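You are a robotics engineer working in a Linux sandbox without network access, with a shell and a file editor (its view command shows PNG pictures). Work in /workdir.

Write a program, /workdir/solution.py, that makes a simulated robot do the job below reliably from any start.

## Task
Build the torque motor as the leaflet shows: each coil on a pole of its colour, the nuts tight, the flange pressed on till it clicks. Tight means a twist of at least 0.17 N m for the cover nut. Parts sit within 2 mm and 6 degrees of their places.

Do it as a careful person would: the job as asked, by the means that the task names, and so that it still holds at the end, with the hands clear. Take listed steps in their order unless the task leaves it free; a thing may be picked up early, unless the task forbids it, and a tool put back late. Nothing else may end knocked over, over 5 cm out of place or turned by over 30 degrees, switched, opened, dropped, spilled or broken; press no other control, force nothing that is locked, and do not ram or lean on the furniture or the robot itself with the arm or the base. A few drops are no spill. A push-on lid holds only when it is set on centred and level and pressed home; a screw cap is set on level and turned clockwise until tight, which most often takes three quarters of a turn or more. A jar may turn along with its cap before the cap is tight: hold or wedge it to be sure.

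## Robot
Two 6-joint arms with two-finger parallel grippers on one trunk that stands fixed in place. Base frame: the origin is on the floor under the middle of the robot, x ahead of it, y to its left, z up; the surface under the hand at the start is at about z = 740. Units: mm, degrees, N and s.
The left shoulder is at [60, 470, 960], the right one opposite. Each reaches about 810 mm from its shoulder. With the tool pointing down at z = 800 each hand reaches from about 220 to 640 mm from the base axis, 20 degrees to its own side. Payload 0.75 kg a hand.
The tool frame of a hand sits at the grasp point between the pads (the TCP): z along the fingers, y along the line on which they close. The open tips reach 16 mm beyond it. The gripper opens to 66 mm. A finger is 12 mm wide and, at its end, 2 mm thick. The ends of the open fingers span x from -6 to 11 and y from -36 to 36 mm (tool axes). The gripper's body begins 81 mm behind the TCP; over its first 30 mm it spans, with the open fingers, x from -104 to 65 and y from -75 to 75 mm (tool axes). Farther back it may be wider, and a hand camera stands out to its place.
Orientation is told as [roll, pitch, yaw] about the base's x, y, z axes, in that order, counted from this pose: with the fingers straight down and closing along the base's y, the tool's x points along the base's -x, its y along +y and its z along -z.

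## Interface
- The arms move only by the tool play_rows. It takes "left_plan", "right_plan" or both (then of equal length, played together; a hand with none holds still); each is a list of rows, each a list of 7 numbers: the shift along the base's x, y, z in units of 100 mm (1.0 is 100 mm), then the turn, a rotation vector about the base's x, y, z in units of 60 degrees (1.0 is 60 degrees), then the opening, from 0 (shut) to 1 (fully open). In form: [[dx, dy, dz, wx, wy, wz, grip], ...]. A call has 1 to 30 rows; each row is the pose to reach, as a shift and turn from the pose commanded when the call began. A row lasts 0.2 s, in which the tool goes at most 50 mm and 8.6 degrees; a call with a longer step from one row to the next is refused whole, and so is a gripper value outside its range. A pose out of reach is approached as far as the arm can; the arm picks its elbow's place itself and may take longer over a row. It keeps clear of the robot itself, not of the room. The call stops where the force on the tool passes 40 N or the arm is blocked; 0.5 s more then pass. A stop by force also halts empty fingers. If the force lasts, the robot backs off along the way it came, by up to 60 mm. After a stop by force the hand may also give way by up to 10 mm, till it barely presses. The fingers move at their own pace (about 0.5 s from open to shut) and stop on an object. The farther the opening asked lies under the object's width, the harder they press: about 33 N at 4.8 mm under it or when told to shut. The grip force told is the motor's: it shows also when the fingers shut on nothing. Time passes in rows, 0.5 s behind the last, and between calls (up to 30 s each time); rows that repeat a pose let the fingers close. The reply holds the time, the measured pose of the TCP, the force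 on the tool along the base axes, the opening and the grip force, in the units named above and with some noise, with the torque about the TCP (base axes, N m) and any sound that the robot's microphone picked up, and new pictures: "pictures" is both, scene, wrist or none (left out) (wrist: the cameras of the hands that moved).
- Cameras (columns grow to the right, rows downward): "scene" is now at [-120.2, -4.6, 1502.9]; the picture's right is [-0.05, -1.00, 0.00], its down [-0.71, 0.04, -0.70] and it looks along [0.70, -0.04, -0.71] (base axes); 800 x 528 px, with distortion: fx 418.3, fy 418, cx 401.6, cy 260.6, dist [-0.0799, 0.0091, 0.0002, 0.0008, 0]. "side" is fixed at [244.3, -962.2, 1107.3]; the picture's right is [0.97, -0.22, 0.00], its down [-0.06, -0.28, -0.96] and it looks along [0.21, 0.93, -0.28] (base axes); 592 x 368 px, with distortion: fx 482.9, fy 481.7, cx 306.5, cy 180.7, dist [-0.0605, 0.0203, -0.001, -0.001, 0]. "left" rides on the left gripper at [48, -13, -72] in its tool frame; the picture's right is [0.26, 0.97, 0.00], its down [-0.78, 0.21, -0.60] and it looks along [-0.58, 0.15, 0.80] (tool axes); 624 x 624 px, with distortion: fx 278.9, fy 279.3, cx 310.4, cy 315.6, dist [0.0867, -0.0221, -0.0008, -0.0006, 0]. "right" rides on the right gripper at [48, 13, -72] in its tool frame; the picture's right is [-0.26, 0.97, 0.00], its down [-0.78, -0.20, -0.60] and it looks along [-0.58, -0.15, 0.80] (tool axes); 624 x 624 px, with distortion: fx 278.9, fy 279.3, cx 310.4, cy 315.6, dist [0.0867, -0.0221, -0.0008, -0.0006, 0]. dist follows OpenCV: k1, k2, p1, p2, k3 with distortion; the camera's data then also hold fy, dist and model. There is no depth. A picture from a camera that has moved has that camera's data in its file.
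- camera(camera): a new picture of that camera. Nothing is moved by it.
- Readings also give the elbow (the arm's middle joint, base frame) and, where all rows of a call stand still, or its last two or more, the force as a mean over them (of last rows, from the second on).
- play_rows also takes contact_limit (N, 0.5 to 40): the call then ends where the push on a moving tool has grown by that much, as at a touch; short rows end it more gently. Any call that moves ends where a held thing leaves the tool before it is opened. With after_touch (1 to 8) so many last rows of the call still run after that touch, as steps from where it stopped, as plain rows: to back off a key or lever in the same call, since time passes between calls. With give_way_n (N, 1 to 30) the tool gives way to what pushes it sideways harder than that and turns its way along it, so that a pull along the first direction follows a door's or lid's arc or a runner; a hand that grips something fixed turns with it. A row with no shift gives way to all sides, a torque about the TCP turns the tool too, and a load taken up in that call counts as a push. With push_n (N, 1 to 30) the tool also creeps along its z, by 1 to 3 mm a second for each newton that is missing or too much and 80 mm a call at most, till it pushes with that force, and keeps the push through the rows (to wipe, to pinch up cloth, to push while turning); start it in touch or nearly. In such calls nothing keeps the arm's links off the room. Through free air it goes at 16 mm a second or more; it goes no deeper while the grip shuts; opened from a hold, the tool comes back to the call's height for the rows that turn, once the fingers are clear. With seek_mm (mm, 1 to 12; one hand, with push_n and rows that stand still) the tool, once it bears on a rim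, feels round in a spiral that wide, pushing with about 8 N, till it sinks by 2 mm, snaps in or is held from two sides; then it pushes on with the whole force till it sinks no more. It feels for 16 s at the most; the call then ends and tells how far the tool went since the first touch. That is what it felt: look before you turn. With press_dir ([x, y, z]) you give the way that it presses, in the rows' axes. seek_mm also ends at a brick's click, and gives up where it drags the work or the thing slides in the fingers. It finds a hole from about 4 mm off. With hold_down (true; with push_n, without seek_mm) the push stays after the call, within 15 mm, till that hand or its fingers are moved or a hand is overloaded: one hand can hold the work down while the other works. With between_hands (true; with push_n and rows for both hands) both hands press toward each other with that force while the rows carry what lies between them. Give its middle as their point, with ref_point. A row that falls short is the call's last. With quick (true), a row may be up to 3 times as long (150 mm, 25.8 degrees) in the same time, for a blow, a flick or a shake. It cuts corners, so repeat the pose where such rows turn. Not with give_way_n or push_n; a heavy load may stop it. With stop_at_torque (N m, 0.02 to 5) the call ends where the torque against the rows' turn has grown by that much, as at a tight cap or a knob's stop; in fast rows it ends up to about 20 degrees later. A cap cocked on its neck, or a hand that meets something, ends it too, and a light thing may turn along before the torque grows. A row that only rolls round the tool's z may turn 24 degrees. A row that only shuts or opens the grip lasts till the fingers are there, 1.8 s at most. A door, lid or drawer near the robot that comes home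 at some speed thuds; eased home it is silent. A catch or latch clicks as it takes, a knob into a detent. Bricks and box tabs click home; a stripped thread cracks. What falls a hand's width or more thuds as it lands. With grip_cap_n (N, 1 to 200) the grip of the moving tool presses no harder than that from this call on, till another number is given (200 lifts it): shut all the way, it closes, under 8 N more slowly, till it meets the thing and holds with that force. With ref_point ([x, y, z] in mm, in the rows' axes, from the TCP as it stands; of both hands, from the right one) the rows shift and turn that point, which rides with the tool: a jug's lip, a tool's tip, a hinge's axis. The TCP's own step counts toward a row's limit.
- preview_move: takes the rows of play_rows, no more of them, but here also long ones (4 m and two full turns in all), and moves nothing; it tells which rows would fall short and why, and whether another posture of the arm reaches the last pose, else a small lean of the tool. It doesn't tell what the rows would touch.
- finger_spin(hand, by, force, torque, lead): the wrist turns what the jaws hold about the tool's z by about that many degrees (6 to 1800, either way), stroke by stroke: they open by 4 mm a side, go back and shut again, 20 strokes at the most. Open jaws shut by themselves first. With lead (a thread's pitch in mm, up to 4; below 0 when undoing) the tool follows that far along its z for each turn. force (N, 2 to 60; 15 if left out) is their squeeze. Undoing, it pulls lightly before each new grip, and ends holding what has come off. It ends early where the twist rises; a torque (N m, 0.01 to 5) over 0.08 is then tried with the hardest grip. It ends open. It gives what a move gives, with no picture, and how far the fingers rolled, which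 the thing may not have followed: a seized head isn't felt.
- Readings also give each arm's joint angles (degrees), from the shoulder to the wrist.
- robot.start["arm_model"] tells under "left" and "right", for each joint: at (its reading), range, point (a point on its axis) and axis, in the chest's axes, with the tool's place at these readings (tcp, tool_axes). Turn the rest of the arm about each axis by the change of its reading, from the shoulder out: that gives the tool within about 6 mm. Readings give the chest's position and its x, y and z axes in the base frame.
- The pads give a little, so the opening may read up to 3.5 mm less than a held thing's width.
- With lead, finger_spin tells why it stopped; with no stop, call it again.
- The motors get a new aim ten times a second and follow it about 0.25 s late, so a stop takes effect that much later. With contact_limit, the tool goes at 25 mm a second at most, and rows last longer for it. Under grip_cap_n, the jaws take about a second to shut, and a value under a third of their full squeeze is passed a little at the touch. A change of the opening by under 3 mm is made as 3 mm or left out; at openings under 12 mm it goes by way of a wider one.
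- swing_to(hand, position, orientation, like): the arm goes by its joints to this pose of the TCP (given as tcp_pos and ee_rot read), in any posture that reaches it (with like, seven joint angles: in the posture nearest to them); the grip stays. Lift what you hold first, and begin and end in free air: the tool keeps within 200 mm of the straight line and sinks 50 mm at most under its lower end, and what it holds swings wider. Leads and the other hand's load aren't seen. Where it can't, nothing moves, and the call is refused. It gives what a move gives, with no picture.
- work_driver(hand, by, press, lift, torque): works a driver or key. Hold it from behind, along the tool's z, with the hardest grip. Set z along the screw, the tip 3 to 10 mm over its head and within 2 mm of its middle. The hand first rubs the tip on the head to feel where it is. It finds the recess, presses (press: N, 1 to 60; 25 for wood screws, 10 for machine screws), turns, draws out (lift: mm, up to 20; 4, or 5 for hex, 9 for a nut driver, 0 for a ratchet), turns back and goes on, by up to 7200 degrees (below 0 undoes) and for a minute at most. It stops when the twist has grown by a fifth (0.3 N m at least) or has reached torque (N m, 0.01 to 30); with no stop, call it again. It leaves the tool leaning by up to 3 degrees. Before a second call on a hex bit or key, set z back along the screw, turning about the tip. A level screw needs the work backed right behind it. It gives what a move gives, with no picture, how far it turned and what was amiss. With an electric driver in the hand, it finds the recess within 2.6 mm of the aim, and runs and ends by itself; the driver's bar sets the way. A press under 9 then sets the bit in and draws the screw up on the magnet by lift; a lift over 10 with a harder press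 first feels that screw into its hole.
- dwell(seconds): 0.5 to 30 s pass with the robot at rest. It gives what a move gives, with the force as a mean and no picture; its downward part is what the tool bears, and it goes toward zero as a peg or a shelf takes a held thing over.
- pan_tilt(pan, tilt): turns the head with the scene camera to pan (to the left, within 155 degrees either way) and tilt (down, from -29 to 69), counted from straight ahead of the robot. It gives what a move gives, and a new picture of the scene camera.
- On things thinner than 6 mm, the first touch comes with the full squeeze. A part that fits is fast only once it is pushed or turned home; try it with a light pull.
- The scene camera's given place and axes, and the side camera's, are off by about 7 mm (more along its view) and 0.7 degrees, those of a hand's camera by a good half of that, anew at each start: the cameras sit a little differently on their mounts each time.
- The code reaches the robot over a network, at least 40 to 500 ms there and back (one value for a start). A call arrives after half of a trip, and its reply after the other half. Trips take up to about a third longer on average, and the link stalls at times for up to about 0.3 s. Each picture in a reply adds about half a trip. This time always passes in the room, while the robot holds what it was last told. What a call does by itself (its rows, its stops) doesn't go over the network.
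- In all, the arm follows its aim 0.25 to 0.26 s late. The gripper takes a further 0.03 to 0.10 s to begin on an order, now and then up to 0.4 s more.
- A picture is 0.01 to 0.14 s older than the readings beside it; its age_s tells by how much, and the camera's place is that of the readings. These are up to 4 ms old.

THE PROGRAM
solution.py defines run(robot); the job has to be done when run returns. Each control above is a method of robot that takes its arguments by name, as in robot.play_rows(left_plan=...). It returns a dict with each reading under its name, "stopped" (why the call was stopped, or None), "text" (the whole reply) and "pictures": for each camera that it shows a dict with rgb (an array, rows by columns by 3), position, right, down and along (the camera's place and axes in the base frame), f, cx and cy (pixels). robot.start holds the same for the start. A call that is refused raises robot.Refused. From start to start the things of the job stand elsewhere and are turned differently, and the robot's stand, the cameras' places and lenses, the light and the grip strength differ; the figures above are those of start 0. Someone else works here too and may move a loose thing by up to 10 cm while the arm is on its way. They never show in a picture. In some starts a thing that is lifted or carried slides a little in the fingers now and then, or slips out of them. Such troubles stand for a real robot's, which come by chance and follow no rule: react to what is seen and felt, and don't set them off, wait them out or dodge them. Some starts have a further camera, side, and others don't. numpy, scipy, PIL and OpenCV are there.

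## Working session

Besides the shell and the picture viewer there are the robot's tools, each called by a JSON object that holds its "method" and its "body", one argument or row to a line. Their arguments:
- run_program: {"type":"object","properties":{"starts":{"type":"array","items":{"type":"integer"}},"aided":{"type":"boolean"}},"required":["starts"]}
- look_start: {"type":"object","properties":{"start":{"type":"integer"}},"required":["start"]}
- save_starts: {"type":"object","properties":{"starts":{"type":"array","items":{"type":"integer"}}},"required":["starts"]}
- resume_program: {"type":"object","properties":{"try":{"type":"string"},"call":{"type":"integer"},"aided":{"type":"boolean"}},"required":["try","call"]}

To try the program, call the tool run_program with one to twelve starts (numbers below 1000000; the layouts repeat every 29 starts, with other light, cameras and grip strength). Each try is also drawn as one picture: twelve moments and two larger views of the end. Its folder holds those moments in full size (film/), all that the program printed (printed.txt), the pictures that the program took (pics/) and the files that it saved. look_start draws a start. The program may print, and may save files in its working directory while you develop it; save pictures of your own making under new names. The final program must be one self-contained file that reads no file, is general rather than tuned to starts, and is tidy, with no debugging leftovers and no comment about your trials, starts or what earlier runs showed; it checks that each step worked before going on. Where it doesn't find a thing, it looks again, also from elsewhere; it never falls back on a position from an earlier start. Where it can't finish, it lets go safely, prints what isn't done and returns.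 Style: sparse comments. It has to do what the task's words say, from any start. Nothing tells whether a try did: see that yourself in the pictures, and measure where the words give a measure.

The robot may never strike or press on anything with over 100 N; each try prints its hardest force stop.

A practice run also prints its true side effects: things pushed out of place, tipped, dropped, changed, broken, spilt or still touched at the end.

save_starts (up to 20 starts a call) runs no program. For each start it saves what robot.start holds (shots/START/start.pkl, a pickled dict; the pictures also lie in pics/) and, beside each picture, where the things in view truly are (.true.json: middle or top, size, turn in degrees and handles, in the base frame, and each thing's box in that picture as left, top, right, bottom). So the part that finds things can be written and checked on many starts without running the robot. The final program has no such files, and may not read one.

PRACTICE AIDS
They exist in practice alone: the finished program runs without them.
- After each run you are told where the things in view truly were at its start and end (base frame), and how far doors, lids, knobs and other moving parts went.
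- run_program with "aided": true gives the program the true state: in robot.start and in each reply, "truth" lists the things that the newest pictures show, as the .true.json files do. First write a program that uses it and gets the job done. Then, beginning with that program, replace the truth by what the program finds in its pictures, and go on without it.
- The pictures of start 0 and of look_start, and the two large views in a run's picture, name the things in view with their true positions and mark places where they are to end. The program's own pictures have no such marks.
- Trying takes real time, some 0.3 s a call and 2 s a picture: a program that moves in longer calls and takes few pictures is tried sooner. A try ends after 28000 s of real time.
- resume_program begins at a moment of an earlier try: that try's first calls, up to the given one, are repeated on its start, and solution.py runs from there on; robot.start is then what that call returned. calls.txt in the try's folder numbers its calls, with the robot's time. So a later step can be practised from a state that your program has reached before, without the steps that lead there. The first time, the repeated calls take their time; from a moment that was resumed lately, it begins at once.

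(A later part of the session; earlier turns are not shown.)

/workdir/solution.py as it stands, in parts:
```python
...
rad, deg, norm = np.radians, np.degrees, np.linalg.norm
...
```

{"method": "run_program", "body": {
  "starts": [163,164,165,166,167,168,169,170,171,172,173,174],
  "aided": false
}}

```text
start 163: the program ran to its end; ended at 1271 s after 678 calls; force stops 0; side effects: none; picture: runs/039_start163/film.png
truly, at the start (base frame, mm): motor stator middle [512.0, 134.0, 776.0], turned 176.0 degrees; red coil middle [340.0, 443.0, 752.0], turned -120.0 degrees; yellow coil middle [623.0, 363.0, 752.0], turned -147.0 degrees; blue coil middle [380.0, 166.0, 752.0], turned 72.0 degrees; red coil middle [511.0, 346.0, 752.0], turned 69.0 degrees; yellow coil middle [373.0, 350.0, 752.0], turned 130.0 degrees; blue coil middle [343.0, 223.0, 752.0], turned 168.0 degrees; ball bearing middle [313.0, 282.0, 745.0], turned -22.0 degrees; magnet rotor middle [336.0, -109.0, 761.0], turned 158.0 degrees; motor cover middle [521.0, -149.0, 750.0], turned -85.0 degrees; output flange middle [613.0, 271.0, 747.0], turned 81.0 degrees; cover nut middle [347.0, 70.0, 749.0], turned 151.0 degrees; cover nut middle [289.0, 170.0, 749.0], turned -32.0 degrees; cover nut middle [483.0, 283.0, 749.0], turned 73.0 degrees; leaflet middle [765.0, 130.0, 873.0], turned -91.0 degrees
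truly, at the end (base frame, mm): motor stator middle [511.0, 134.0, 776.0], turned 175.0 degrees; red coil middle [556.0, 131.0, 768.0], turned -21.0 degrees; yellow coil middle [484.0, 96.0, 768.0], turned -127.0 degrees; blue coil middle [530.0, 93.0, 768.0], turned 1.0 degrees; red coil middle [465.0, 138.0, 768.0], turned 69.0 degrees; yellow coil middle [537.0, 172.0, 768.0], turned 119.0 degrees; blue coil middle [491.0, 176.0, 768.0], turned 177.0 degrees; ball bearing middle [511.0, 134.0, 789.0], turned -23.0 degrees; magnet rotor middle [510.0, 134.0, 805.0], turned -173.0 degrees; motor cover middle [511.0, 134.0, 806.0], turned -65.0 degrees; output flange middle [510.0, 134.0, 828.0], turned 90.0 degrees; cover nut middle [505.0, 64.0, 810.0], turned 128.0 degrees; cover nut middle [453.0, 174.0, 810.0], turned 163.0 degrees; cover nut middle [574.0, 164.0, 810.0], turned 25.0 degrees; green plug middle [430.0, -468.0, 747.0], turned 1.0 degrees; yellow plug middle [330.0, -568.0, 747.0], turned 1.0 degrees

start 164: the program ran to its end; ended at 1601 s after 735 calls; force stops 0; side effects: none; picture: runs/039_start164/film.png
truly, at the start (base frame, mm): motor stator middle [474.0, -159.0, 776.0], turned 97.0 degrees; red coil middle [577.0, 33.0, 752.0], turned -144.0 degrees; yellow coil middle [427.0, 30.0, 752.0], turned -31.0 degrees; blue coil middle [330.0, 215.0, 752.0], turned 22.0 degrees; red coil middle [591.0, -27.0, 752.0], turned -149.0 degrees; yellow coil middle [605.0, -171.0, 752.0], turned -61.0 degrees; blue coil middle [416.0, 147.0, 752.0], turned -81.0 degrees; ball bearing middle [617.0, 175.0, 745.0], turned -80.0 degrees; magnet rotor middle [362.0, -406.0, 761.0], turned -176.0 degrees; motor cover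 middle [537.0, -362.0, 750.0], turned -100.0 degrees; output flange middle [493.0, 201.0, 747.0], turned -129.0 degrees; cover nut middle [353.0, 7.0, 749.0], turned 15.0 degrees; cover nut middle [362.0, 65.0, 749.0], turned -58.0 degrees; cover nut middle [500.0, 6.0, 749.0], turned 0.0 degrees
truly, at the end (base frame, mm): motor stator middle [472.0, -160.0, 776.0], turned 97.0 degrees; red coil middle [478.0, -205.0, 768.0], turned 165.0 degrees; yellow coil middle [515.0, -177.0, 768.0], turned -12.0 degrees; blue coil middle [509.0, -132.0, 768.0], turned -48.0 degrees; red coil middle [467.0, -114.0, 768.0], turned 171.0 degrees; yellow coil middle [430.0, -142.0, 768.0], turned -52.0 degrees; blue coil middle [436.0, -187.0, 768.0], turned -120.0 degrees; ball bearing middle [473.0, -159.0, 789.0], turned -132.0 degrees; magnet rotor middle [473.0, -159.0, 805.0], turned -146.0 degrees; motor cover middle [473.0, -159.0, 806.0], turned -23.0 degrees; output flange middle [473.0, -159.0, 828.0], turned -119.0 degrees; cover nut middle [500.0, -95.0, 810.0], turned -26.0 degrees; cover nut middle [403.0, -168.0, 810.0], turned -121.0 degrees; cover nut middle [514.0, -215.0, 810.0], turned -103.0 degrees; green plug middle [430.0, -668.0, 747.0], turned 1.0 degrees; orange plug middle [480.0, -698.0, 747.0], turned 1.0 degrees

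start 165: the program ran to its end; ended at 1348 s after 593 calls; force stops 0; side effects: none; picture: runs/039_start165/film.png
truly, at the start (base frame, mm): motor stator middle [486.0, 24.0, 776.0], turned -85.0 degrees; red coil middle [308.0, 69.0, 752.0], turned 19.0 degrees; yellow coil middle [509.0, 205.0, 752.0], turned -70.0 degrees; blue coil middle [292.0, 390.0, 752.0], turned 110.0 degrees; red coil middle [316.0, -3.0, 752.0], turned -86.0 degrees; yellow coil middle [613.0, 71.0, 752.0], turned -121.0 degrees; blue coil middle [583.0, 196.0, 752.0], turned -9.0 degrees; ball bearing middle [435.0, 222.0, 745.0], turned 163.0 degrees; magnet rotor middle [347.0, -252.0, 761.0], turned -35.0 degrees; motor cover middle [557.0, -191.0, 750.0], turned 86.0 degrees; output flange middle [531.0, 351.0, 747.0], turned -88.0 degrees; cover nut middle [345.0, 391.0, 749.0], turned 152.0 degrees; cover nut middle [343.0, -126.0, 749.0], turned 179.0 degrees; cover nut middle [354.0, -65.0, 749.0], turned -11.0 degrees
truly, at the end (base frame, mm): motor stator middle [485.0, 25.0, 776.0], turned -85.0 degrees; red coil middle [490.0, -21.0, 768.0], turned 0.0 degrees; yellow coil middle [444.0, 45.0, 768.0], turned -90.0 degrees; blue coil middle [523.0, 51.0, 768.0], turned -9.0 degrees; red coil middle [482.0, 71.0, 768.0], turned -65.0 degrees; yellow coil middle [527.0, 6.0, 768.0], turned -111.0 degrees; blue coil middle [448.0, -1.0, 768.0], turned -28.0 degrees; ball bearing middle [485.0, 25.0, 789.0], turned -177.0 degrees; magnet rotor middle [485.0, 25.0, 805.0], turned 25.0 degrees; motor cover middle [486.0, 24.0, 806.0], turned 155.0 degrees; output flange middle [485.0, 25.0, 828.0], turned -148.0 degrees; cover nut middle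 [445.0, 82.0, 810.0], turned -41.0 degrees; cover nut middle [456.0, -38.0, 810.0], turned 162.0 degrees; cover nut middle [555.0, 31.0, 810.0], turned -25.0 degrees; green plug middle [430.0, -518.0, 747.0], turned 1.0 degrees; yellow plug middle [330.0, -618.0, 747.0], turned 1.0 degrees

start 166: the program ran to its end; ended at 1459 s after 710 calls; force stops 0; side effects: none; picture: runs/039_start166/film.png
truly, at the start (base frame, mm): motor stator middle [535.0, 63.0, 776.0], turned -90.0 degrees; red coil middle [625.0, 208.0, 752.0], turned 40.0 degrees; yellow coil middle [540.0, 300.0, 752.0], turned 140.0 degrees; blue coil middle [387.0, 137.0, 752.0], turned -59.0 degrees; red coil middle [661.0, 143.0, 752.0], turned 72.0 degrees; yellow coil middle [452.0, 229.0, 752.0], turned 79.0 degrees; blue coil middle [647.0, 368.0, 752.0], turned -136.0 degrees; ball bearing middle [370.0, 440.0, 745.0], turned 32.0 degrees; magnet rotor middle [382.0, -227.0, 761.0], turned -34.0 degrees; motor cover middle [588.0, -164.0, 750.0], turned 18.0 degrees; output flange middle [548.0, 396.0, 747.0], turned 42.0 degrees; cover nut middle [376.0, -22.0, 749.0], turned 168.0 degrees; cover nut middle [414.0, 279.0, 749.0], turned 79.0 degrees; cover nut middle [349.0, 296.0, 749.0], turned 168.0 degrees
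truly, at the end (base frame, mm): motor stator middle [536.0, 63.0, 776.0], turned -89.0 degrees; red coil middle [536.0, 109.0, 768.0], turned 20.0 degrees; yellow coil middle [496.0, 86.0, 768.0], turned 100.0 degrees; blue coil middle [576.0, 86.0, 768.0], turned -119.0 degrees; red coil middle [536.0, 17.0, 768.0], turned 23.0 degrees; yellow coil middle [576.0, 40.0, 768.0], turned 15.0 degrees; blue coil middle [496.0, 40.0, 768.0], turned -166.0 degrees; ball bearing middle [536.0, 63.0, 789.0], turned -67.0 degrees; magnet rotor middle [536.0, 63.0, 805.0], turned 5.0 degrees; motor cover middle [537.0, 63.0, 806.0], turned 31.0 degrees; output flange middle [536.0, 63.0, 828.0], turned -48.0 degrees; cover nut middle [606.0, 64.0, 810.0], turned 121.0 degrees; cover nut middle [502.0, 2.0, 810.0], turned 89.0 degrees; cover nut middle [500.0, 123.0, 810.0], turned 135.0 degrees; yellow plug middle [380.0, -568.0, 747.0], turned 1.0 degrees; green plug middle [480.0, -468.0, 747.0], turned 1.0 degrees
Starting the step again: the output flange does not sit well in the fingers

start 167: the program ran to its end; ended at 1794 s after 851 calls; force stops 0; side effects: none; picture: runs/039_start167/film.png
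truly, at the start (base frame, mm): motor stator middle [615.0, -68.0, 776.0], turned 4.0 degrees; red coil middle [380.0, 356.0, 752.0], turned 70.0 degrees; yellow coil middle [350.0, 234.0, 752.0], turned 146.0 degrees; blue coil middle [478.0, 13.0, 752.0], turned 17.0 degrees; red coil middle [482.0, 300.0, 752.0], turned -179.0 degrees; yellow coil middle [400.0, 98.0, 752.0], turned 129.0 degrees; blue coil middle [633.0, 162.0, 752.0], turned -172.0 degrees; ball bearing middle [404.0, 183.0, 745.0], turned 179.0 degrees; magnet rotor middle [417.0, -208.0, 761.0], turned 179.0 degrees; motor cover middle [605.0, -283.0, 750.0], turned 80.0 degrees; output flange middle [485.0, 135.0, 747.0], turned -91.0 degrees; cover nut middle [465.0, -52.0, 749.0], turned 154.0 degrees; cover nut middle [385.0, -59.0, 749.0], turned -86.0 degrees; cover nut middle [425.0, 26.0, 749.0], turned 92.0 degrees
truly, at the end (base frame, mm): motor stator middle [615.0, -68.0, 776.0], turned 4.0 degrees; red coil middle [569.0, -71.0, 768.0], turned 59.0 degrees; yellow coil middle [635.0, -27.0, 768.0], turned 166.0 degrees; blue coil middle [640.0, -106.0, 768.0], turned -24.0 degrees; red coil middle [661.0, -65.0, 768.0], turned 150.0 degrees; yellow coil middle [595.0, -109.0, 768.0], turned 76.0 degrees; blue coil middle [589.0, -30.0, 768.0], turned 149.0 degrees; ball bearing middle [615.0, -68.0, 789.0], turned 116.0 degrees; magnet rotor middle [615.0, -68.0, 805.0], turned 138.0 degrees; motor cover middle [615.0, -69.0, 806.0], turned 124.0 degrees; output flange middle [615.0, -68.0, 828.0], turned -151.0 degrees; cover nut middle [557.0, -107.0, 810.0], turned 122.0 degrees; cover nut middle [611.0, 1.0, 810.0], turned -61.0 degrees; cover nut middle [678.0, -100.0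, 810.0], turned 83.0 degrees; yellow plug middle [380.0, -618.0, 747.0], turned 1.0 degrees; green plug middle [480.0, -518.0, 747.0], turned 1.0 degrees

start 168: the program ran to its end; ended at 1265 s after 637 calls; force stops 0; side effects: none; picture: runs/039_start168/film.png
truly, at the start (base frame, mm): motor stator middle [462.0, -26.0, 776.0], turned -43.0 degrees; red coil middle [480.0, 345.0, 752.0], turned -140.0 degrees; yellow coil middle [557.0, 182.0, 752.0], turned 127.0 degrees; blue coil middle [621.0, 293.0, 752.0], turned -107.0 degrees; red coil middle [379.0, 133.0, 752.0], turned -84.0 degrees; yellow coil middle [655.0, 57.0, 752.0], turned 67.0 degrees; blue coil middle [313.0, 61.0, 752.0], turned -179.0 degrees; ball bearing middle [667.0, 237.0, 745.0], turned -99.0 degrees; magnet rotor middle [384.0, -308.0, 761.0], turned 8.0 degrees; motor cover middle [593.0, -333.0, 750.0], turned 62.0 degrees; output flange middle [387.0, 273.0, 747.0], turned 140.0 degrees; cover nut middle [648.0, -87.0, 749.0], turned -78.0 degrees; cover nut middle [352.0, -186.0, 749.0], turned 170.0 degrees; cover nut middle [476.0, 196.0, 749.0], turned 112.0 degrees
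truly, at the end (base frame, mm): motor stator middle [463.0, -27.0, 776.0], turned -44.0 degrees; red coil middle [496.0, -59.0, 768.0], turned 139.0 degrees; yellow coil middle [419.0, -40.0, 768.0], turned 107.0 degrees; blue coil middle [473.0, 18.0, 768.0], turned -127.0 degrees; red coil middle [429.0, 5.0, 768.0], turned -45.0 degrees; yellow coil middle [507.0, -14.0, 768.0], turned 16.0 degrees; blue coil middle [451.0, -72.0, 768.0], turned -129.0 degrees; ball bearing middle [463.0, -27.0, 789.0], turned -131.0 degrees; magnet rotor middle [463.0, -27.0, 805.0], turned 87.0 degrees; motor cover middle [463.0, -27.0, 806.0], turned 76.0 degrees; output flange middle [463.0, -27.0, 828.0], turned -180.0 degrees; cover nut middle [482.0, -94.0, 810.0], turned -121.0 degrees; cover nut middle [395.0, -10.0, 810.0], turned 158.0 degrees; cover nut middle [511.0, 23.0, 810.0], turned 32.0 degrees; green plug middle [480.0, -568.0, 747.0], turned 1.0 degrees; yellow plug middle [380.0, -668.0, 747.0], turned 1.0 degrees

start 169: the program ran to its end; ended at 1355 s after 679 calls; force stops 0; side effects: none; picture: runs/039_start169/film.png
truly, at the start (base frame, mm): motor stator middle [475.0, -200.0, 776.0], turned -89.0 degrees; red coil middle [578.0, -49.0, 752.0], turned 160.0 degrees; yellow coil middle [310.0, -56.0, 752.0], turned -42.0 degrees; blue coil middle [349.0, 47.0, 752.0], turned -9.0 degrees; red coil middle [594.0, 72.0, 752.0], turned 134.0 degrees; yellow coil middle [285.0, 7.0, 752.0], turned 90.0 degrees; blue coil middle [600.0, -151.0, 752.0], turned 39.0 degrees; ball bearing middle [611.0, 9.0, 745.0], turned -90.0 degrees; magnet rotor middle [366.0, -484.0, 761.0], turned 80.0 degrees; motor cover middle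 [539.0, -414.0, 750.0], turned -83.0 degrees; output flange middle [569.0, 160.0, 747.0], turned -57.0 degrees; cover nut middle [478.0, 44.0, 749.0], turned -94.0 degrees; cover nut middle [380.0, 145.0, 749.0], turned 19.0 degrees; cover nut middle [419.0, -49.0, 749.0], turned -62.0 degrees; leaflet middle [769.0, -190.0, 873.0], turned -90.0 degrees
truly, at the end (base frame, mm): motor stator middle [475.0, -201.0, 776.0], turned -90.0 degrees; red coil middle [475.0, -155.0, 768.0], turned 109.0 degrees; yellow coil middle [435.0, -179.0, 768.0], turned -51.0 degrees; blue coil middle [515.0, -178.0, 768.0], turned -70.0 degrees; red coil middle [475.0, -247.0, 768.0], turned 133.0 degrees; yellow coil middle [515.0, -224.0, 768.0], turned 39.0 degrees; blue coil middle [435.0, -224.0, 768.0], turned 129.0 degrees; ball bearing middle [475.0, -201.0, 789.0], turned -171.0 degrees; magnet rotor middle [475.0, -201.0, 805.0], turned 110.0 degrees; motor cover middle [475.0, -201.0, 806.0], turned -90.0 degrees; output flange middle [475.0, -201.0, 828.0], turned -107.0 degrees; cover nut middle [440.0, -262.0, 810.0], turned -177.0 degrees; cover nut middle [545.0, -201.0, 810.0], turned -66.0 degrees; cover nut middle [439.0, -141.0, 810.0], turned -153.0 degrees; green plug middle [430.0, -718.0, 747.0], turned 1.0 degrees; small impeller middle [535.0, 690.0, 770.0], turned -90.0 degrees

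start 170: the program ran to its end; ended at 1498 s after 734 calls; force stops 1, the hardest at 40 N; side effects: none; picture: runs/039_start170/film.png
truly, at the start (base frame, mm): motor stator middle [571.0, -4.0, 776.0], turned -11.0 degrees; red coil middle [530.0, 389.0, 752.0], turned -49.0 degrees; yellow coil middle [408.0, 26.0, 752.0], turned -32.0 degrees; blue coil middle [383.0, 93.0, 752.0], turned -7.0 degrees; red coil middle [605.0, 146.0, 752.0], turned 106.0 degrees; yellow coil middle [516.0, 192.0, 752.0], turned 169.0 degrees; blue coil middle [457.0, 168.0, 752.0], turned 130.0 degrees; ball bearing middle [403.0, 348.0, 745.0], turned 10.0 degrees; magnet rotor middle [436.0, -265.0, 761.0], turned 41.0 degrees; motor cover middle [664.0, -253.0, 750.0], turned -63.0 degrees; output flange middle [621.0, 314.0, 747.0], turned -63.0 degrees; cover nut middle [392.0, 268.0, 749.0], turned 84.0 degrees; cover nut middle [395.0, 172.0, 749.0], turned 4.0 degrees; cover nut middle [383.0, -33.0, 749.0], turned -158.0 degrees; leaflet middle [783.0, 99.0, 873.0], turned -90.0 degrees
truly, at the end (base frame, mm): motor stator middle [571.0, -6.0, 776.0], turned -12.0 degrees; red coil middle [616.0, -15.0, 768.0], turned -109.0 degrees; yellow coil middle [541.0, -40.0, 768.0], turned 16.0 degrees; blue coil middle [586.0, -49.0, 768.0], turned -57.0 degrees; red coil middle [526.0, 4.0, 768.0], turned 76.0 degrees; yellow coil middle [601.0, 29.0, 768.0], turned -171.0 degrees; blue coil middle [557.0, 38.0, 768.0], turned -180.0 degrees; ball bearing middle [571.0, -6.0, 789.0], turned -98.0 degrees; magnet rotor middle [571.0, -5.0, 805.0], turned 91.0 degrees; motor cover middle [571.0, -6.0, 806.0], turned -11.0 degrees; output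 flange middle [571.0, -5.0, 828.0], turned -50.0 degrees; cover nut middle [505.0, -28.0, 810.0], turned -29.0 degrees; cover nut middle [585.0, 63.0, 810.0], turned -73.0 degrees; cover nut middle [623.0, -52.0, 810.0], turned 108.0 degrees; yellow plug middle [430.0, -618.0, 747.0], turned 1.0 degrees; green plug middle [530.0, -518.0, 747.0], turned 1.0 degrees
Starting the step again: stopped in row 8 (left hand): the held thing left the tool; the commanded pose is now the measured one

start 171: the program ran to its end; ended at 1545 s after 666 calls; force stops 0; side effects: none; picture: runs/039_start171/film.png
truly, at the start (base frame, mm): motor stator middle [518.0, -167.0, 776.0], turned -92.0 degrees; red coil middle [538.0, 31.0, 752.0], turned -37.0 degrees; yellow coil middle [397.0, 123.0, 752.0], turned -67.0 degrees; blue coil middle [387.0, -41.0, 752.0], turned 121.0 degrees; red coil middle [445.0, -18.0, 752.0], turned 44.0 degrees; yellow coil middle [618.0, -28.0, 752.0], turned -45.0 degrees; blue coil middle [401.0, 240.0, 752.0], turned 135.0 degrees; ball bearing middle [482.0, 184.0, 745.0], turned 108.0 degrees; magnet rotor middle [395.0, -382.0, 761.0], turned -75.0 degrees; motor cover middle [684.0, -483.0, 750.0], turned -175.0 degrees; output flange middle [658.0, 239.0, 747.0], turned 62.0 degrees; cover nut middle [563.0, -23.0, 749.0], turned 171.0 degrees; cover nut middle [446.0, 55.0, 749.0], turned -177.0 degrees; cover nut middle [348.0, -170.0, 749.0], turned -121.0 degrees; green plug middle [480.0, -668.0, 747.0], turned 1.0 degrees
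truly, at the end (base frame, mm): motor stator middle [517.0, -167.0, 776.0], turned -92.0 degrees; red coil middle [518.0, -122.0, 768.0], turned -97.0 degrees; yellow coil middle [556.0, -192.0, 768.0], turned -67.0 degrees; blue coil middle [476.0, -189.0, 768.0], turned 120.0 degrees; red coil middle [515.0, -213.0, 768.0], turned 24.0 degrees; yellow coil middle [478.0, -143.0, 768.0], turned -74.0 degrees; blue coil middle [558.0, -146.0, 768.0], turned 55.0 degrees; ball bearing middle [517.0, -167.0, 789.0], turned 58.0 degrees; magnet rotor middle [517.0, -167.0, 805.0], turned -55.0 degrees; motor cover middle [517.0, -167.0, 806.0], turned -92.0 degrees; output flange middle [517.0, -167.0, 828.0], turned 3.0 degrees; cover nut middle [479.0, -227.0, 810.0], turned -44.0 degrees; cover nut middle [484.0, -105.0, 810.0], turned 114.0 degrees; cover nut middle [587.0, -170.0, 810.0], turned -114.0 degrees; green plug middle [480.0, -668.0, 747.0], turned 1.0 degrees; orange plug middle [530.0, -698.0, 747.0], turned 1.0 degrees

start 172: the program ran to its end; ended at 1326 s after 680 calls; force stops 0; side effects: none; picture: runs/039_start172/film.png
truly, at the start (base frame, mm): motor stator middle [501.0, 2.0, 776.0], turned -84.0 degrees; red coil middle [376.0, -52.0, 752.0], turned -166.0 degrees; yellow coil middle [379.0, 328.0, 752.0], turned 37.0 degrees; blue coil middle [624.0, 181.0, 752.0], turned 41.0 degrees; red coil middle [395.0, 209.0, 752.0], turned -6.0 degrees; yellow coil middle [483.0, 296.0, 752.0], turned 34.0 degrees; blue coil middle [374.0, 64.0, 752.0], turned -89.0 degrees; ball bearing middle [479.0, 163.0, 745.0], turned -102.0 degrees; magnet rotor middle [394.0, -223.0, 761.0], turned 164.0 degrees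; motor cover middle [583.0, -230.0, 750.0], turned 175.0 degrees; output flange middle [583.0, 353.0, 747.0], turned -1.0 degrees; cover nut middle [656.0, -97.0, 749.0], turned 60.0 degrees; cover nut middle [449.0, 224.0, 749.0], turned -4.0 degrees; cover nut middle [555.0, 129.0, 749.0], turned -25.0 degrees; green plug middle [480.0, -518.0, 747.0], turned 1.0 degrees; leaflet middle [812.0, -31.0, 873.0], turned -88.0 degrees
truly, at the end (base frame, mm): motor stator middle [500.0, 3.0, 776.0], turned -83.0 degrees; red coil middle [506.0, -43.0, 768.0], turned -175.0 degrees; yellow coil middle [543.0, -15.0, 768.0], turned 78.0 degrees; blue coil middle [537.0, 30.0, 768.0], turned 21.0 degrees; red coil middle [495.0, 48.0, 768.0], turned -7.0 degrees; yellow coil middle [458.0, 21.0, 768.0], turned 4.0 degrees; blue coil middle [464.0, -25.0, 768.0], turned -68.0 degrees; ball bearing middle [501.0, 3.0, 789.0], turned -83.0 degrees; magnet rotor middle [501.0, 3.0, 805.0], turned -135.0 degrees; motor cover middle [501.0, 2.0, 806.0], turned 157.0 degrees; output flange middle [501.0, 3.0, 828.0], turned -11.0 degrees; cover nut middle [459.0, 59.0, 810.0], turned 48.0 degrees; cover nut middle [473.0, -62.0, 810.0], turned -7.0 degrees; cover nut middle [570.0, 11.0, 810.0], turned -41.0 degrees; green plug middle [480.0, -518.0, 747.0], turned 1.0 degrees; yellow plug middle [380.0, -618.0, 747.0], turned 1.0 degrees

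start 173: the program ran to its end; ended at 1328 s after 659 calls; force stops 0; side effects: none; picture: runs/039_start173/film.png
truly, at the start (base frame, mm): motor stator middle [465.0, 22.0, 776.0], turned -90.0 degrees; red coil middle [649.0, 329.0, 752.0], turned 1.0 degrees; yellow coil middle [504.0, 215.0, 752.0], turned 52.0 degrees; blue coil middle [595.0, 144.0, 752.0], turned -87.0 degrees; red coil middle [425.0, -168.0, 752.0], turned 20.0 degrees; yellow coil middle [612.0, 247.0, 752.0], turned 103.0 degrees; blue coil middle [527.0, 300.0, 752.0], turned 154.0 degrees; ball bearing middle [307.0, 406.0, 745.0], turned -99.0 degrees; magnet rotor middle [329.0, -295.0, 761.0], turned -144.0 degrees; motor cover middle [557.0, -363.0, 750.0], turned 107.0 degrees; output flange middle [342.0, 186.0, 747.0], turned -67.0 degrees; cover nut middle [587.0, 4.0, 749.0], turned 101.0 degrees; cover nut middle [328.0, -121.0, 749.0], turned -30.0 degrees; cover nut middle [416.0, 327.0, 749.0], turned -126.0 degrees; green plug middle [430.0, -518.0, 747.0], turned 1.0 degrees
truly, at the end (base frame, mm): motor stator middle [465.0, 22.0, 776.0], turned -90.0 degrees; red coil middle [465.0, 68.0, 768.0], turned -29.0 degrees; yellow coil middle [425.0, 45.0, 768.0], turned 43.0 degrees; blue coil middle [504.0, 46.0, 768.0], turned -117.0 degrees; red coil middle [465.0, -23.0, 768.0], turned 15.0 degrees; yellow coil middle [505.0, 0.0, 768.0], turned 79.0 degrees; blue coil middle [425.0, -1.0, 768.0], turned 154.0 degrees; ball bearing middle [465.0, 22.0, 789.0], turned 132.0 degrees; magnet rotor middle [465.0, 22.0, 805.0], turned -175.0 degrees; motor cover middle [465.0, 22.0, 806.0], turned 150.0 degrees; output flange middle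 [465.0, 22.0, 828.0], turned -129.0 degrees; cover nut middle [535.0, 23.0, 810.0], turned 100.0 degrees; cover nut middle [430.0, -38.0, 810.0], turned 172.0 degrees; cover nut middle [429.0, 83.0, 810.0], turned 27.0 degrees; green plug middle [430.0, -518.0, 747.0], turned 1.0 degrees; yellow plug middle [330.0, -618.0, 747.0], turned 1.0 degrees

start 174: the program ran to its end; ended at 1326 s after 647 calls; force stops 0; side effects: none; picture: runs/039_start174/film.png
truly, at the start (base frame, mm): motor stator middle [465.0, -78.0, 776.0], turned -96.0 degrees; red coil middle [294.0, -125.0, 752.0], turned 9.0 degrees; yellow coil middle [286.0, 25.0, 752.0], turned 116.0 degrees; blue coil middle [597.0, 82.0, 752.0], turned -95.0 degrees; red coil middle [554.0, 195.0, 752.0], turned -66.0 degrees; yellow coil middle [477.0, 59.0, 752.0], turned 175.0 degrees; blue coil middle [337.0, 81.0, 752.0], turned -31.0 degrees; ball bearing middle [436.0, 218.0, 745.0], turned 1.0 degrees; magnet rotor middle [336.0, -271.0, 761.0], turned -173.0 degrees; motor cover middle [547.0, -330.0, 750.0], turned -102.0 degrees; output flange middle [632.0, -84.0, 747.0], turned -3.0 degrees; cover nut middle [402.0, 58.0, 749.0], turned -72.0 degrees; cover nut middle [622.0, -169.0, 749.0], turned -144.0 degrees; cover nut middle [409.0, 132.0, 749.0], turned 145.0 degrees
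truly, at the end (base frame, mm): motor stator middle [465.0, -79.0, 776.0], turned -96.0 degrees; red coil middle [460.0, -125.0, 768.0], turned -7.0 degrees; yellow coil middle [428.0, -52.0, 768.0], turned 107.0 degrees; blue coil middle [507.0, -60.0, 768.0], turned -104.0 degrees; red coil middle [470.0, -33.0, 768.0], turned -105.0 degrees; yellow coil middle [502.0, -106.0, 768.0], turned -145.0 degrees; blue coil middle [423.0, -98.0, 768.0], turned 0.0 degrees; ball bearing middle [465.0, -79.0, 789.0], turned -49.0 degrees; magnet rotor middle [465.0, -79.0, 805.0], turned 67.0 degrees; motor cover middle [464.0, -79.0, 806.0], turned -96.0 degrees; output flange middle [465.0, -79.0, 828.0], turned 57.0 degrees; cover nut middle [535.0, -86.0, 810.0], turned -116.0 degrees; cover nut middle [424.0, -136.0, 810.0], turned 38.0 degrees; cover nut middle [436.0, -15.0, 810.0], turned 119.0 degrees; green plug middle [430.0, -618.0, 747.0], turned 1.0 degrees; orange plug middle [480.0, -648.0, 747.0], turned 1.0 degrees
```

```bash
cd /workdir; cmp solution.py dev/final_039.py && echo same; cmp solution.py runs/039_start174/solution.py && echo ran-this; python - <<'E'
import numpy as np
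D={163:((511,134,175),[(556,131),(484,96),(530,93),(465,138),(537,172),(491,176)],[(511,134),(510,134),(511,134),(510,134)],-65,[(505,64),(453,174),(574,164)]),
164:((472,-160,97),[(478,-205),(515,-177),(509,-132),(467,-114),(430,-142),(436,-187)],[(473,-159)]*4,-23,[(500,-95),(403,-168),(514,-215)]),
165:((485,25,-85),[(490,-21),(444,45),(523,51),(482,71),(527,6),(448,-1)],[(485,25),(485,25),(486,24),(485,25)],155,[(445,82),(456,-38),(555,31)]),
166:((536,63,-89),[(536,109),(496,86),(576,86),(536,17),(576,40),(496,40)],[(536,63),(536,63),(537,63),(536,63)],31,[(606,64),(502,2),(500,123)]),
167:((615,-68,4),[(569,-71),(635,-27),(640,-106),(661,-65),(595,-109),(589,-30)],[(615,-68),(615,-68),(615,-69),(615,-68)],124,[(557,-107),(611,1),(678,-100)]),
168:((463,-27,-44),[(496,-59),(419,-40),(473,18),(429,5),(507,-14),(451,-72)],[(463,-27)]*4,76,[(482,-94),(395,-10),(511,23)]),
169:((475,-201,-90),[(475,-155),(435,-179),(515,-178),(475,-247),(515,-224),(435,-224)],[(475,-201)]*4,-90,[(440,-262),(545,-201),(439,-141)]),
170:((571,-6,-12),[(616,-15),(541,-40),(586,-49),(526,4),(601,29),(557,38)],[(571,-6),(571,-5),(571,-6),(571,-5)],-11,[(505,-28),(585,63),(623,-52)]),
171:((517,-167,-92),[(518,-122),(556,-192),(476,-189),(515,-213),(478,-143),(558,-146)],[(517,-167)]*4,-92,[(479,-227),(484,-105),(587,-170)]),
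172:((500,3,-83),[(506,-43),(543,-15),(537,30),(495,48),(458,21),(464,-25)],[(501,3),(501,3),(501,2),(501,3)],157,[(459,59),(473,-62),(570,11)]),
173:((465,22,-90),[(465,68),(425,45),(504,46),(465,-23),(505,0),(425,-1)],[(465,22)]*4,150,[(535,23),(430,-38),(429,83)]),
174:((465,-79,-96),[(460,-125),(428,-52),(507,-60),(470,-33),(502,-106),(423,-98)],[(465,-79),(465,-79),(464,-79),(465,-79)],-96,[(535,-86),(424,-136),(436,-15)])}
pol=lambda r,a:r*np.array([np.cos(np.radians(a)),np.sin(np.radians(a))])
for s,(m,coils,mid,cy,nuts) in D.items():
    c=np.array(m[:2]); y=m[2]
    ec=max(min(np.linalg.norm(np.array(p)-c-pol(46,y+60*(i%3)+180*k)) for k in(0,1)) for i,p in enumerate(coils))
    em=max(np.linalg.norm(np.array(p)-c) for p in mid)
    en=max(min(np.linalg.norm(np.array(p)-c-pol(70,y+90+120*k)) for k in range(3)) for p in nuts)
    print(s,f'coil to own-colour pole {ec:.1f}  axis parts {em:.1f}  nuts {en:.1f}  cover turn {(cy-y+60)%120-60}')
import cv2,glob
t=[]
for s in D:
    f=sorted(glob.glob(f'runs/039_start{s}/pics/*.png'))[-1]; im=cv2.resize(cv2.imread(f),(330,330),interpolation=cv2.INTER_AREA); cv2.putText(im,str(s),(4,22),0,.8,(255,0,255),2); t.append(im)
cv2.imwrite('/tmp/m.png',np.vstack([np.hstack(t[i:i+4]) for i in (0,4,8)]))
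E
cat runs/039_start*/printed.txt
```

```text
same
ran-this
163 coil to own-colour pole 1.3  axis parts 1.0  nuts 0.7  cover turn 0
164 coil to own-colour pole 1.2  axis parts 1.4  nuts 0.9  cover turn 0
165 coil to own-colour pole 1.0  axis parts 1.4  nuts 0.7  cover turn 0
166 coil to own-colour pole 0.9  axis parts 1.0  nuts 0.2  cover turn 0
167 coil to own-colour pole 0.7  axis parts 1.0  nuts 1.3  cover turn 0
168 coil to own-colour pole 1.2  axis parts 0.0  nuts 0.7  cover turn 0
169 coil to own-colour pole 1.0  axis parts 0.0  nuts 1.2  cover turn 0
170 coil to own-colour pole 1.1  axis parts 1.0  nuts 0.8  cover turn 1
171 coil to own-colour pole 1.1  axis parts 0.0  nuts 1.1  cover turn 0
172 coil to own-colour pole 0.9  axis parts 1.4  nuts 1.1  cover turn 0
173 coil to own-colour pole 1.3  axis parts 0.0  nuts 1.1  cover turn 0
174 coil to own-colour pole 0.3  axis parts 1.0  nuts 0.5  cover turn 0
Starting the step again: the output flange does not sit well in the fingers
Starting the step again: stopped in row 8 (left hand): the held thing left the tool; the commanded pose is now the measured one
```

View /tmp/m.png

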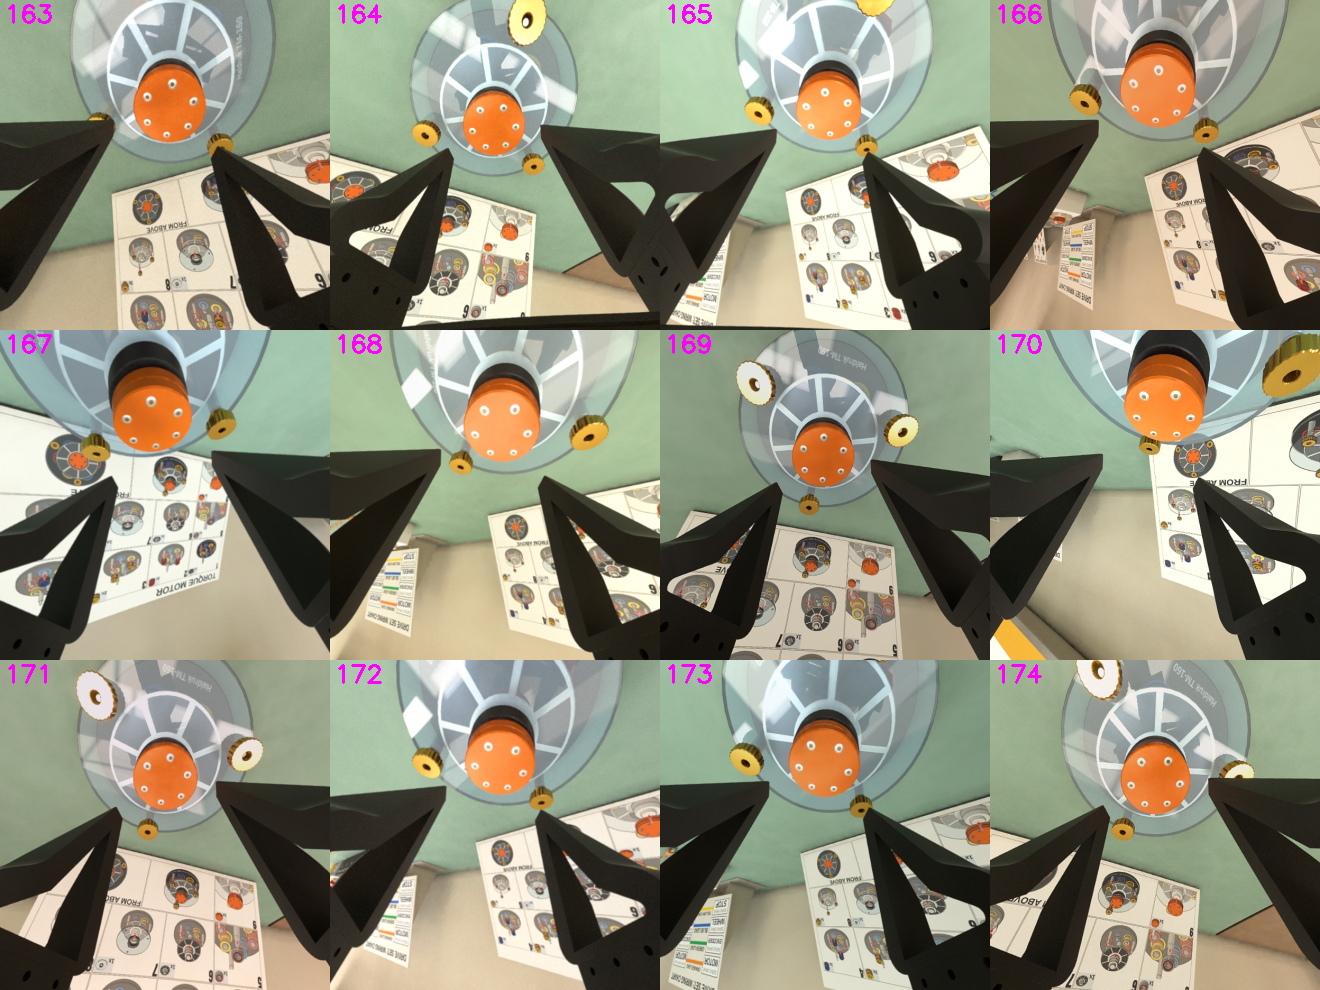

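```bash
cd /workdir && cmp solution.py dev/final_039.py && echo same && python3 -m py_compile solution.py && wc -l solution.py && grep -nE "open\(|truth|pickle|imwrite|\.save\(" solution.py | head; grep -n "#" solution.py | head -40; ls
```

```text
same
1852 solution.py
77:# ---------------------------------------------------------------- arms
350:# ---------------------------------------------------------------- pictures and shapes
572:# ---------------------------------------------------------------- the parts
592:    face: tuple     # height and radii of the circles seen from above
593:    tints: list     # radius, height and possible colours of rings on it
594:    body: list      # radius, bottom and top of the cylinders that it fills
595:    width: float    # between the pads
596:    grip: float     # height at which it is gripped
597:    gates: tuple    # heights of its foot where it meets something that it slides onto
598:    seat: float     # height of its foot where the sliding ends
599:    top: tuple      # radius and height at which the fingertips can press it down
601:    slide: float = 0.0  # the last of the way, which it slides by itself
602:    falls: tuple = ()   # tilts at which it can lie after a fall
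759:# ---------------------------------------------------------------- hand cameras
930:# ---------------------------------------------------------------- the motor and the arms' calibration
1082:# ---------------------------------------------------------------- which hand does what, and how it leans
1272:# ---------------------------------------------------------------- finding things
1445:# ---------------------------------------------------------------- sliding a part on
1531:# ---------------------------------------------------------------- screwing a nut down
1602:# ---------------------------------------------------------------- the work
__pycache__
dev
pics
runs
shots
solution.py
start0
```

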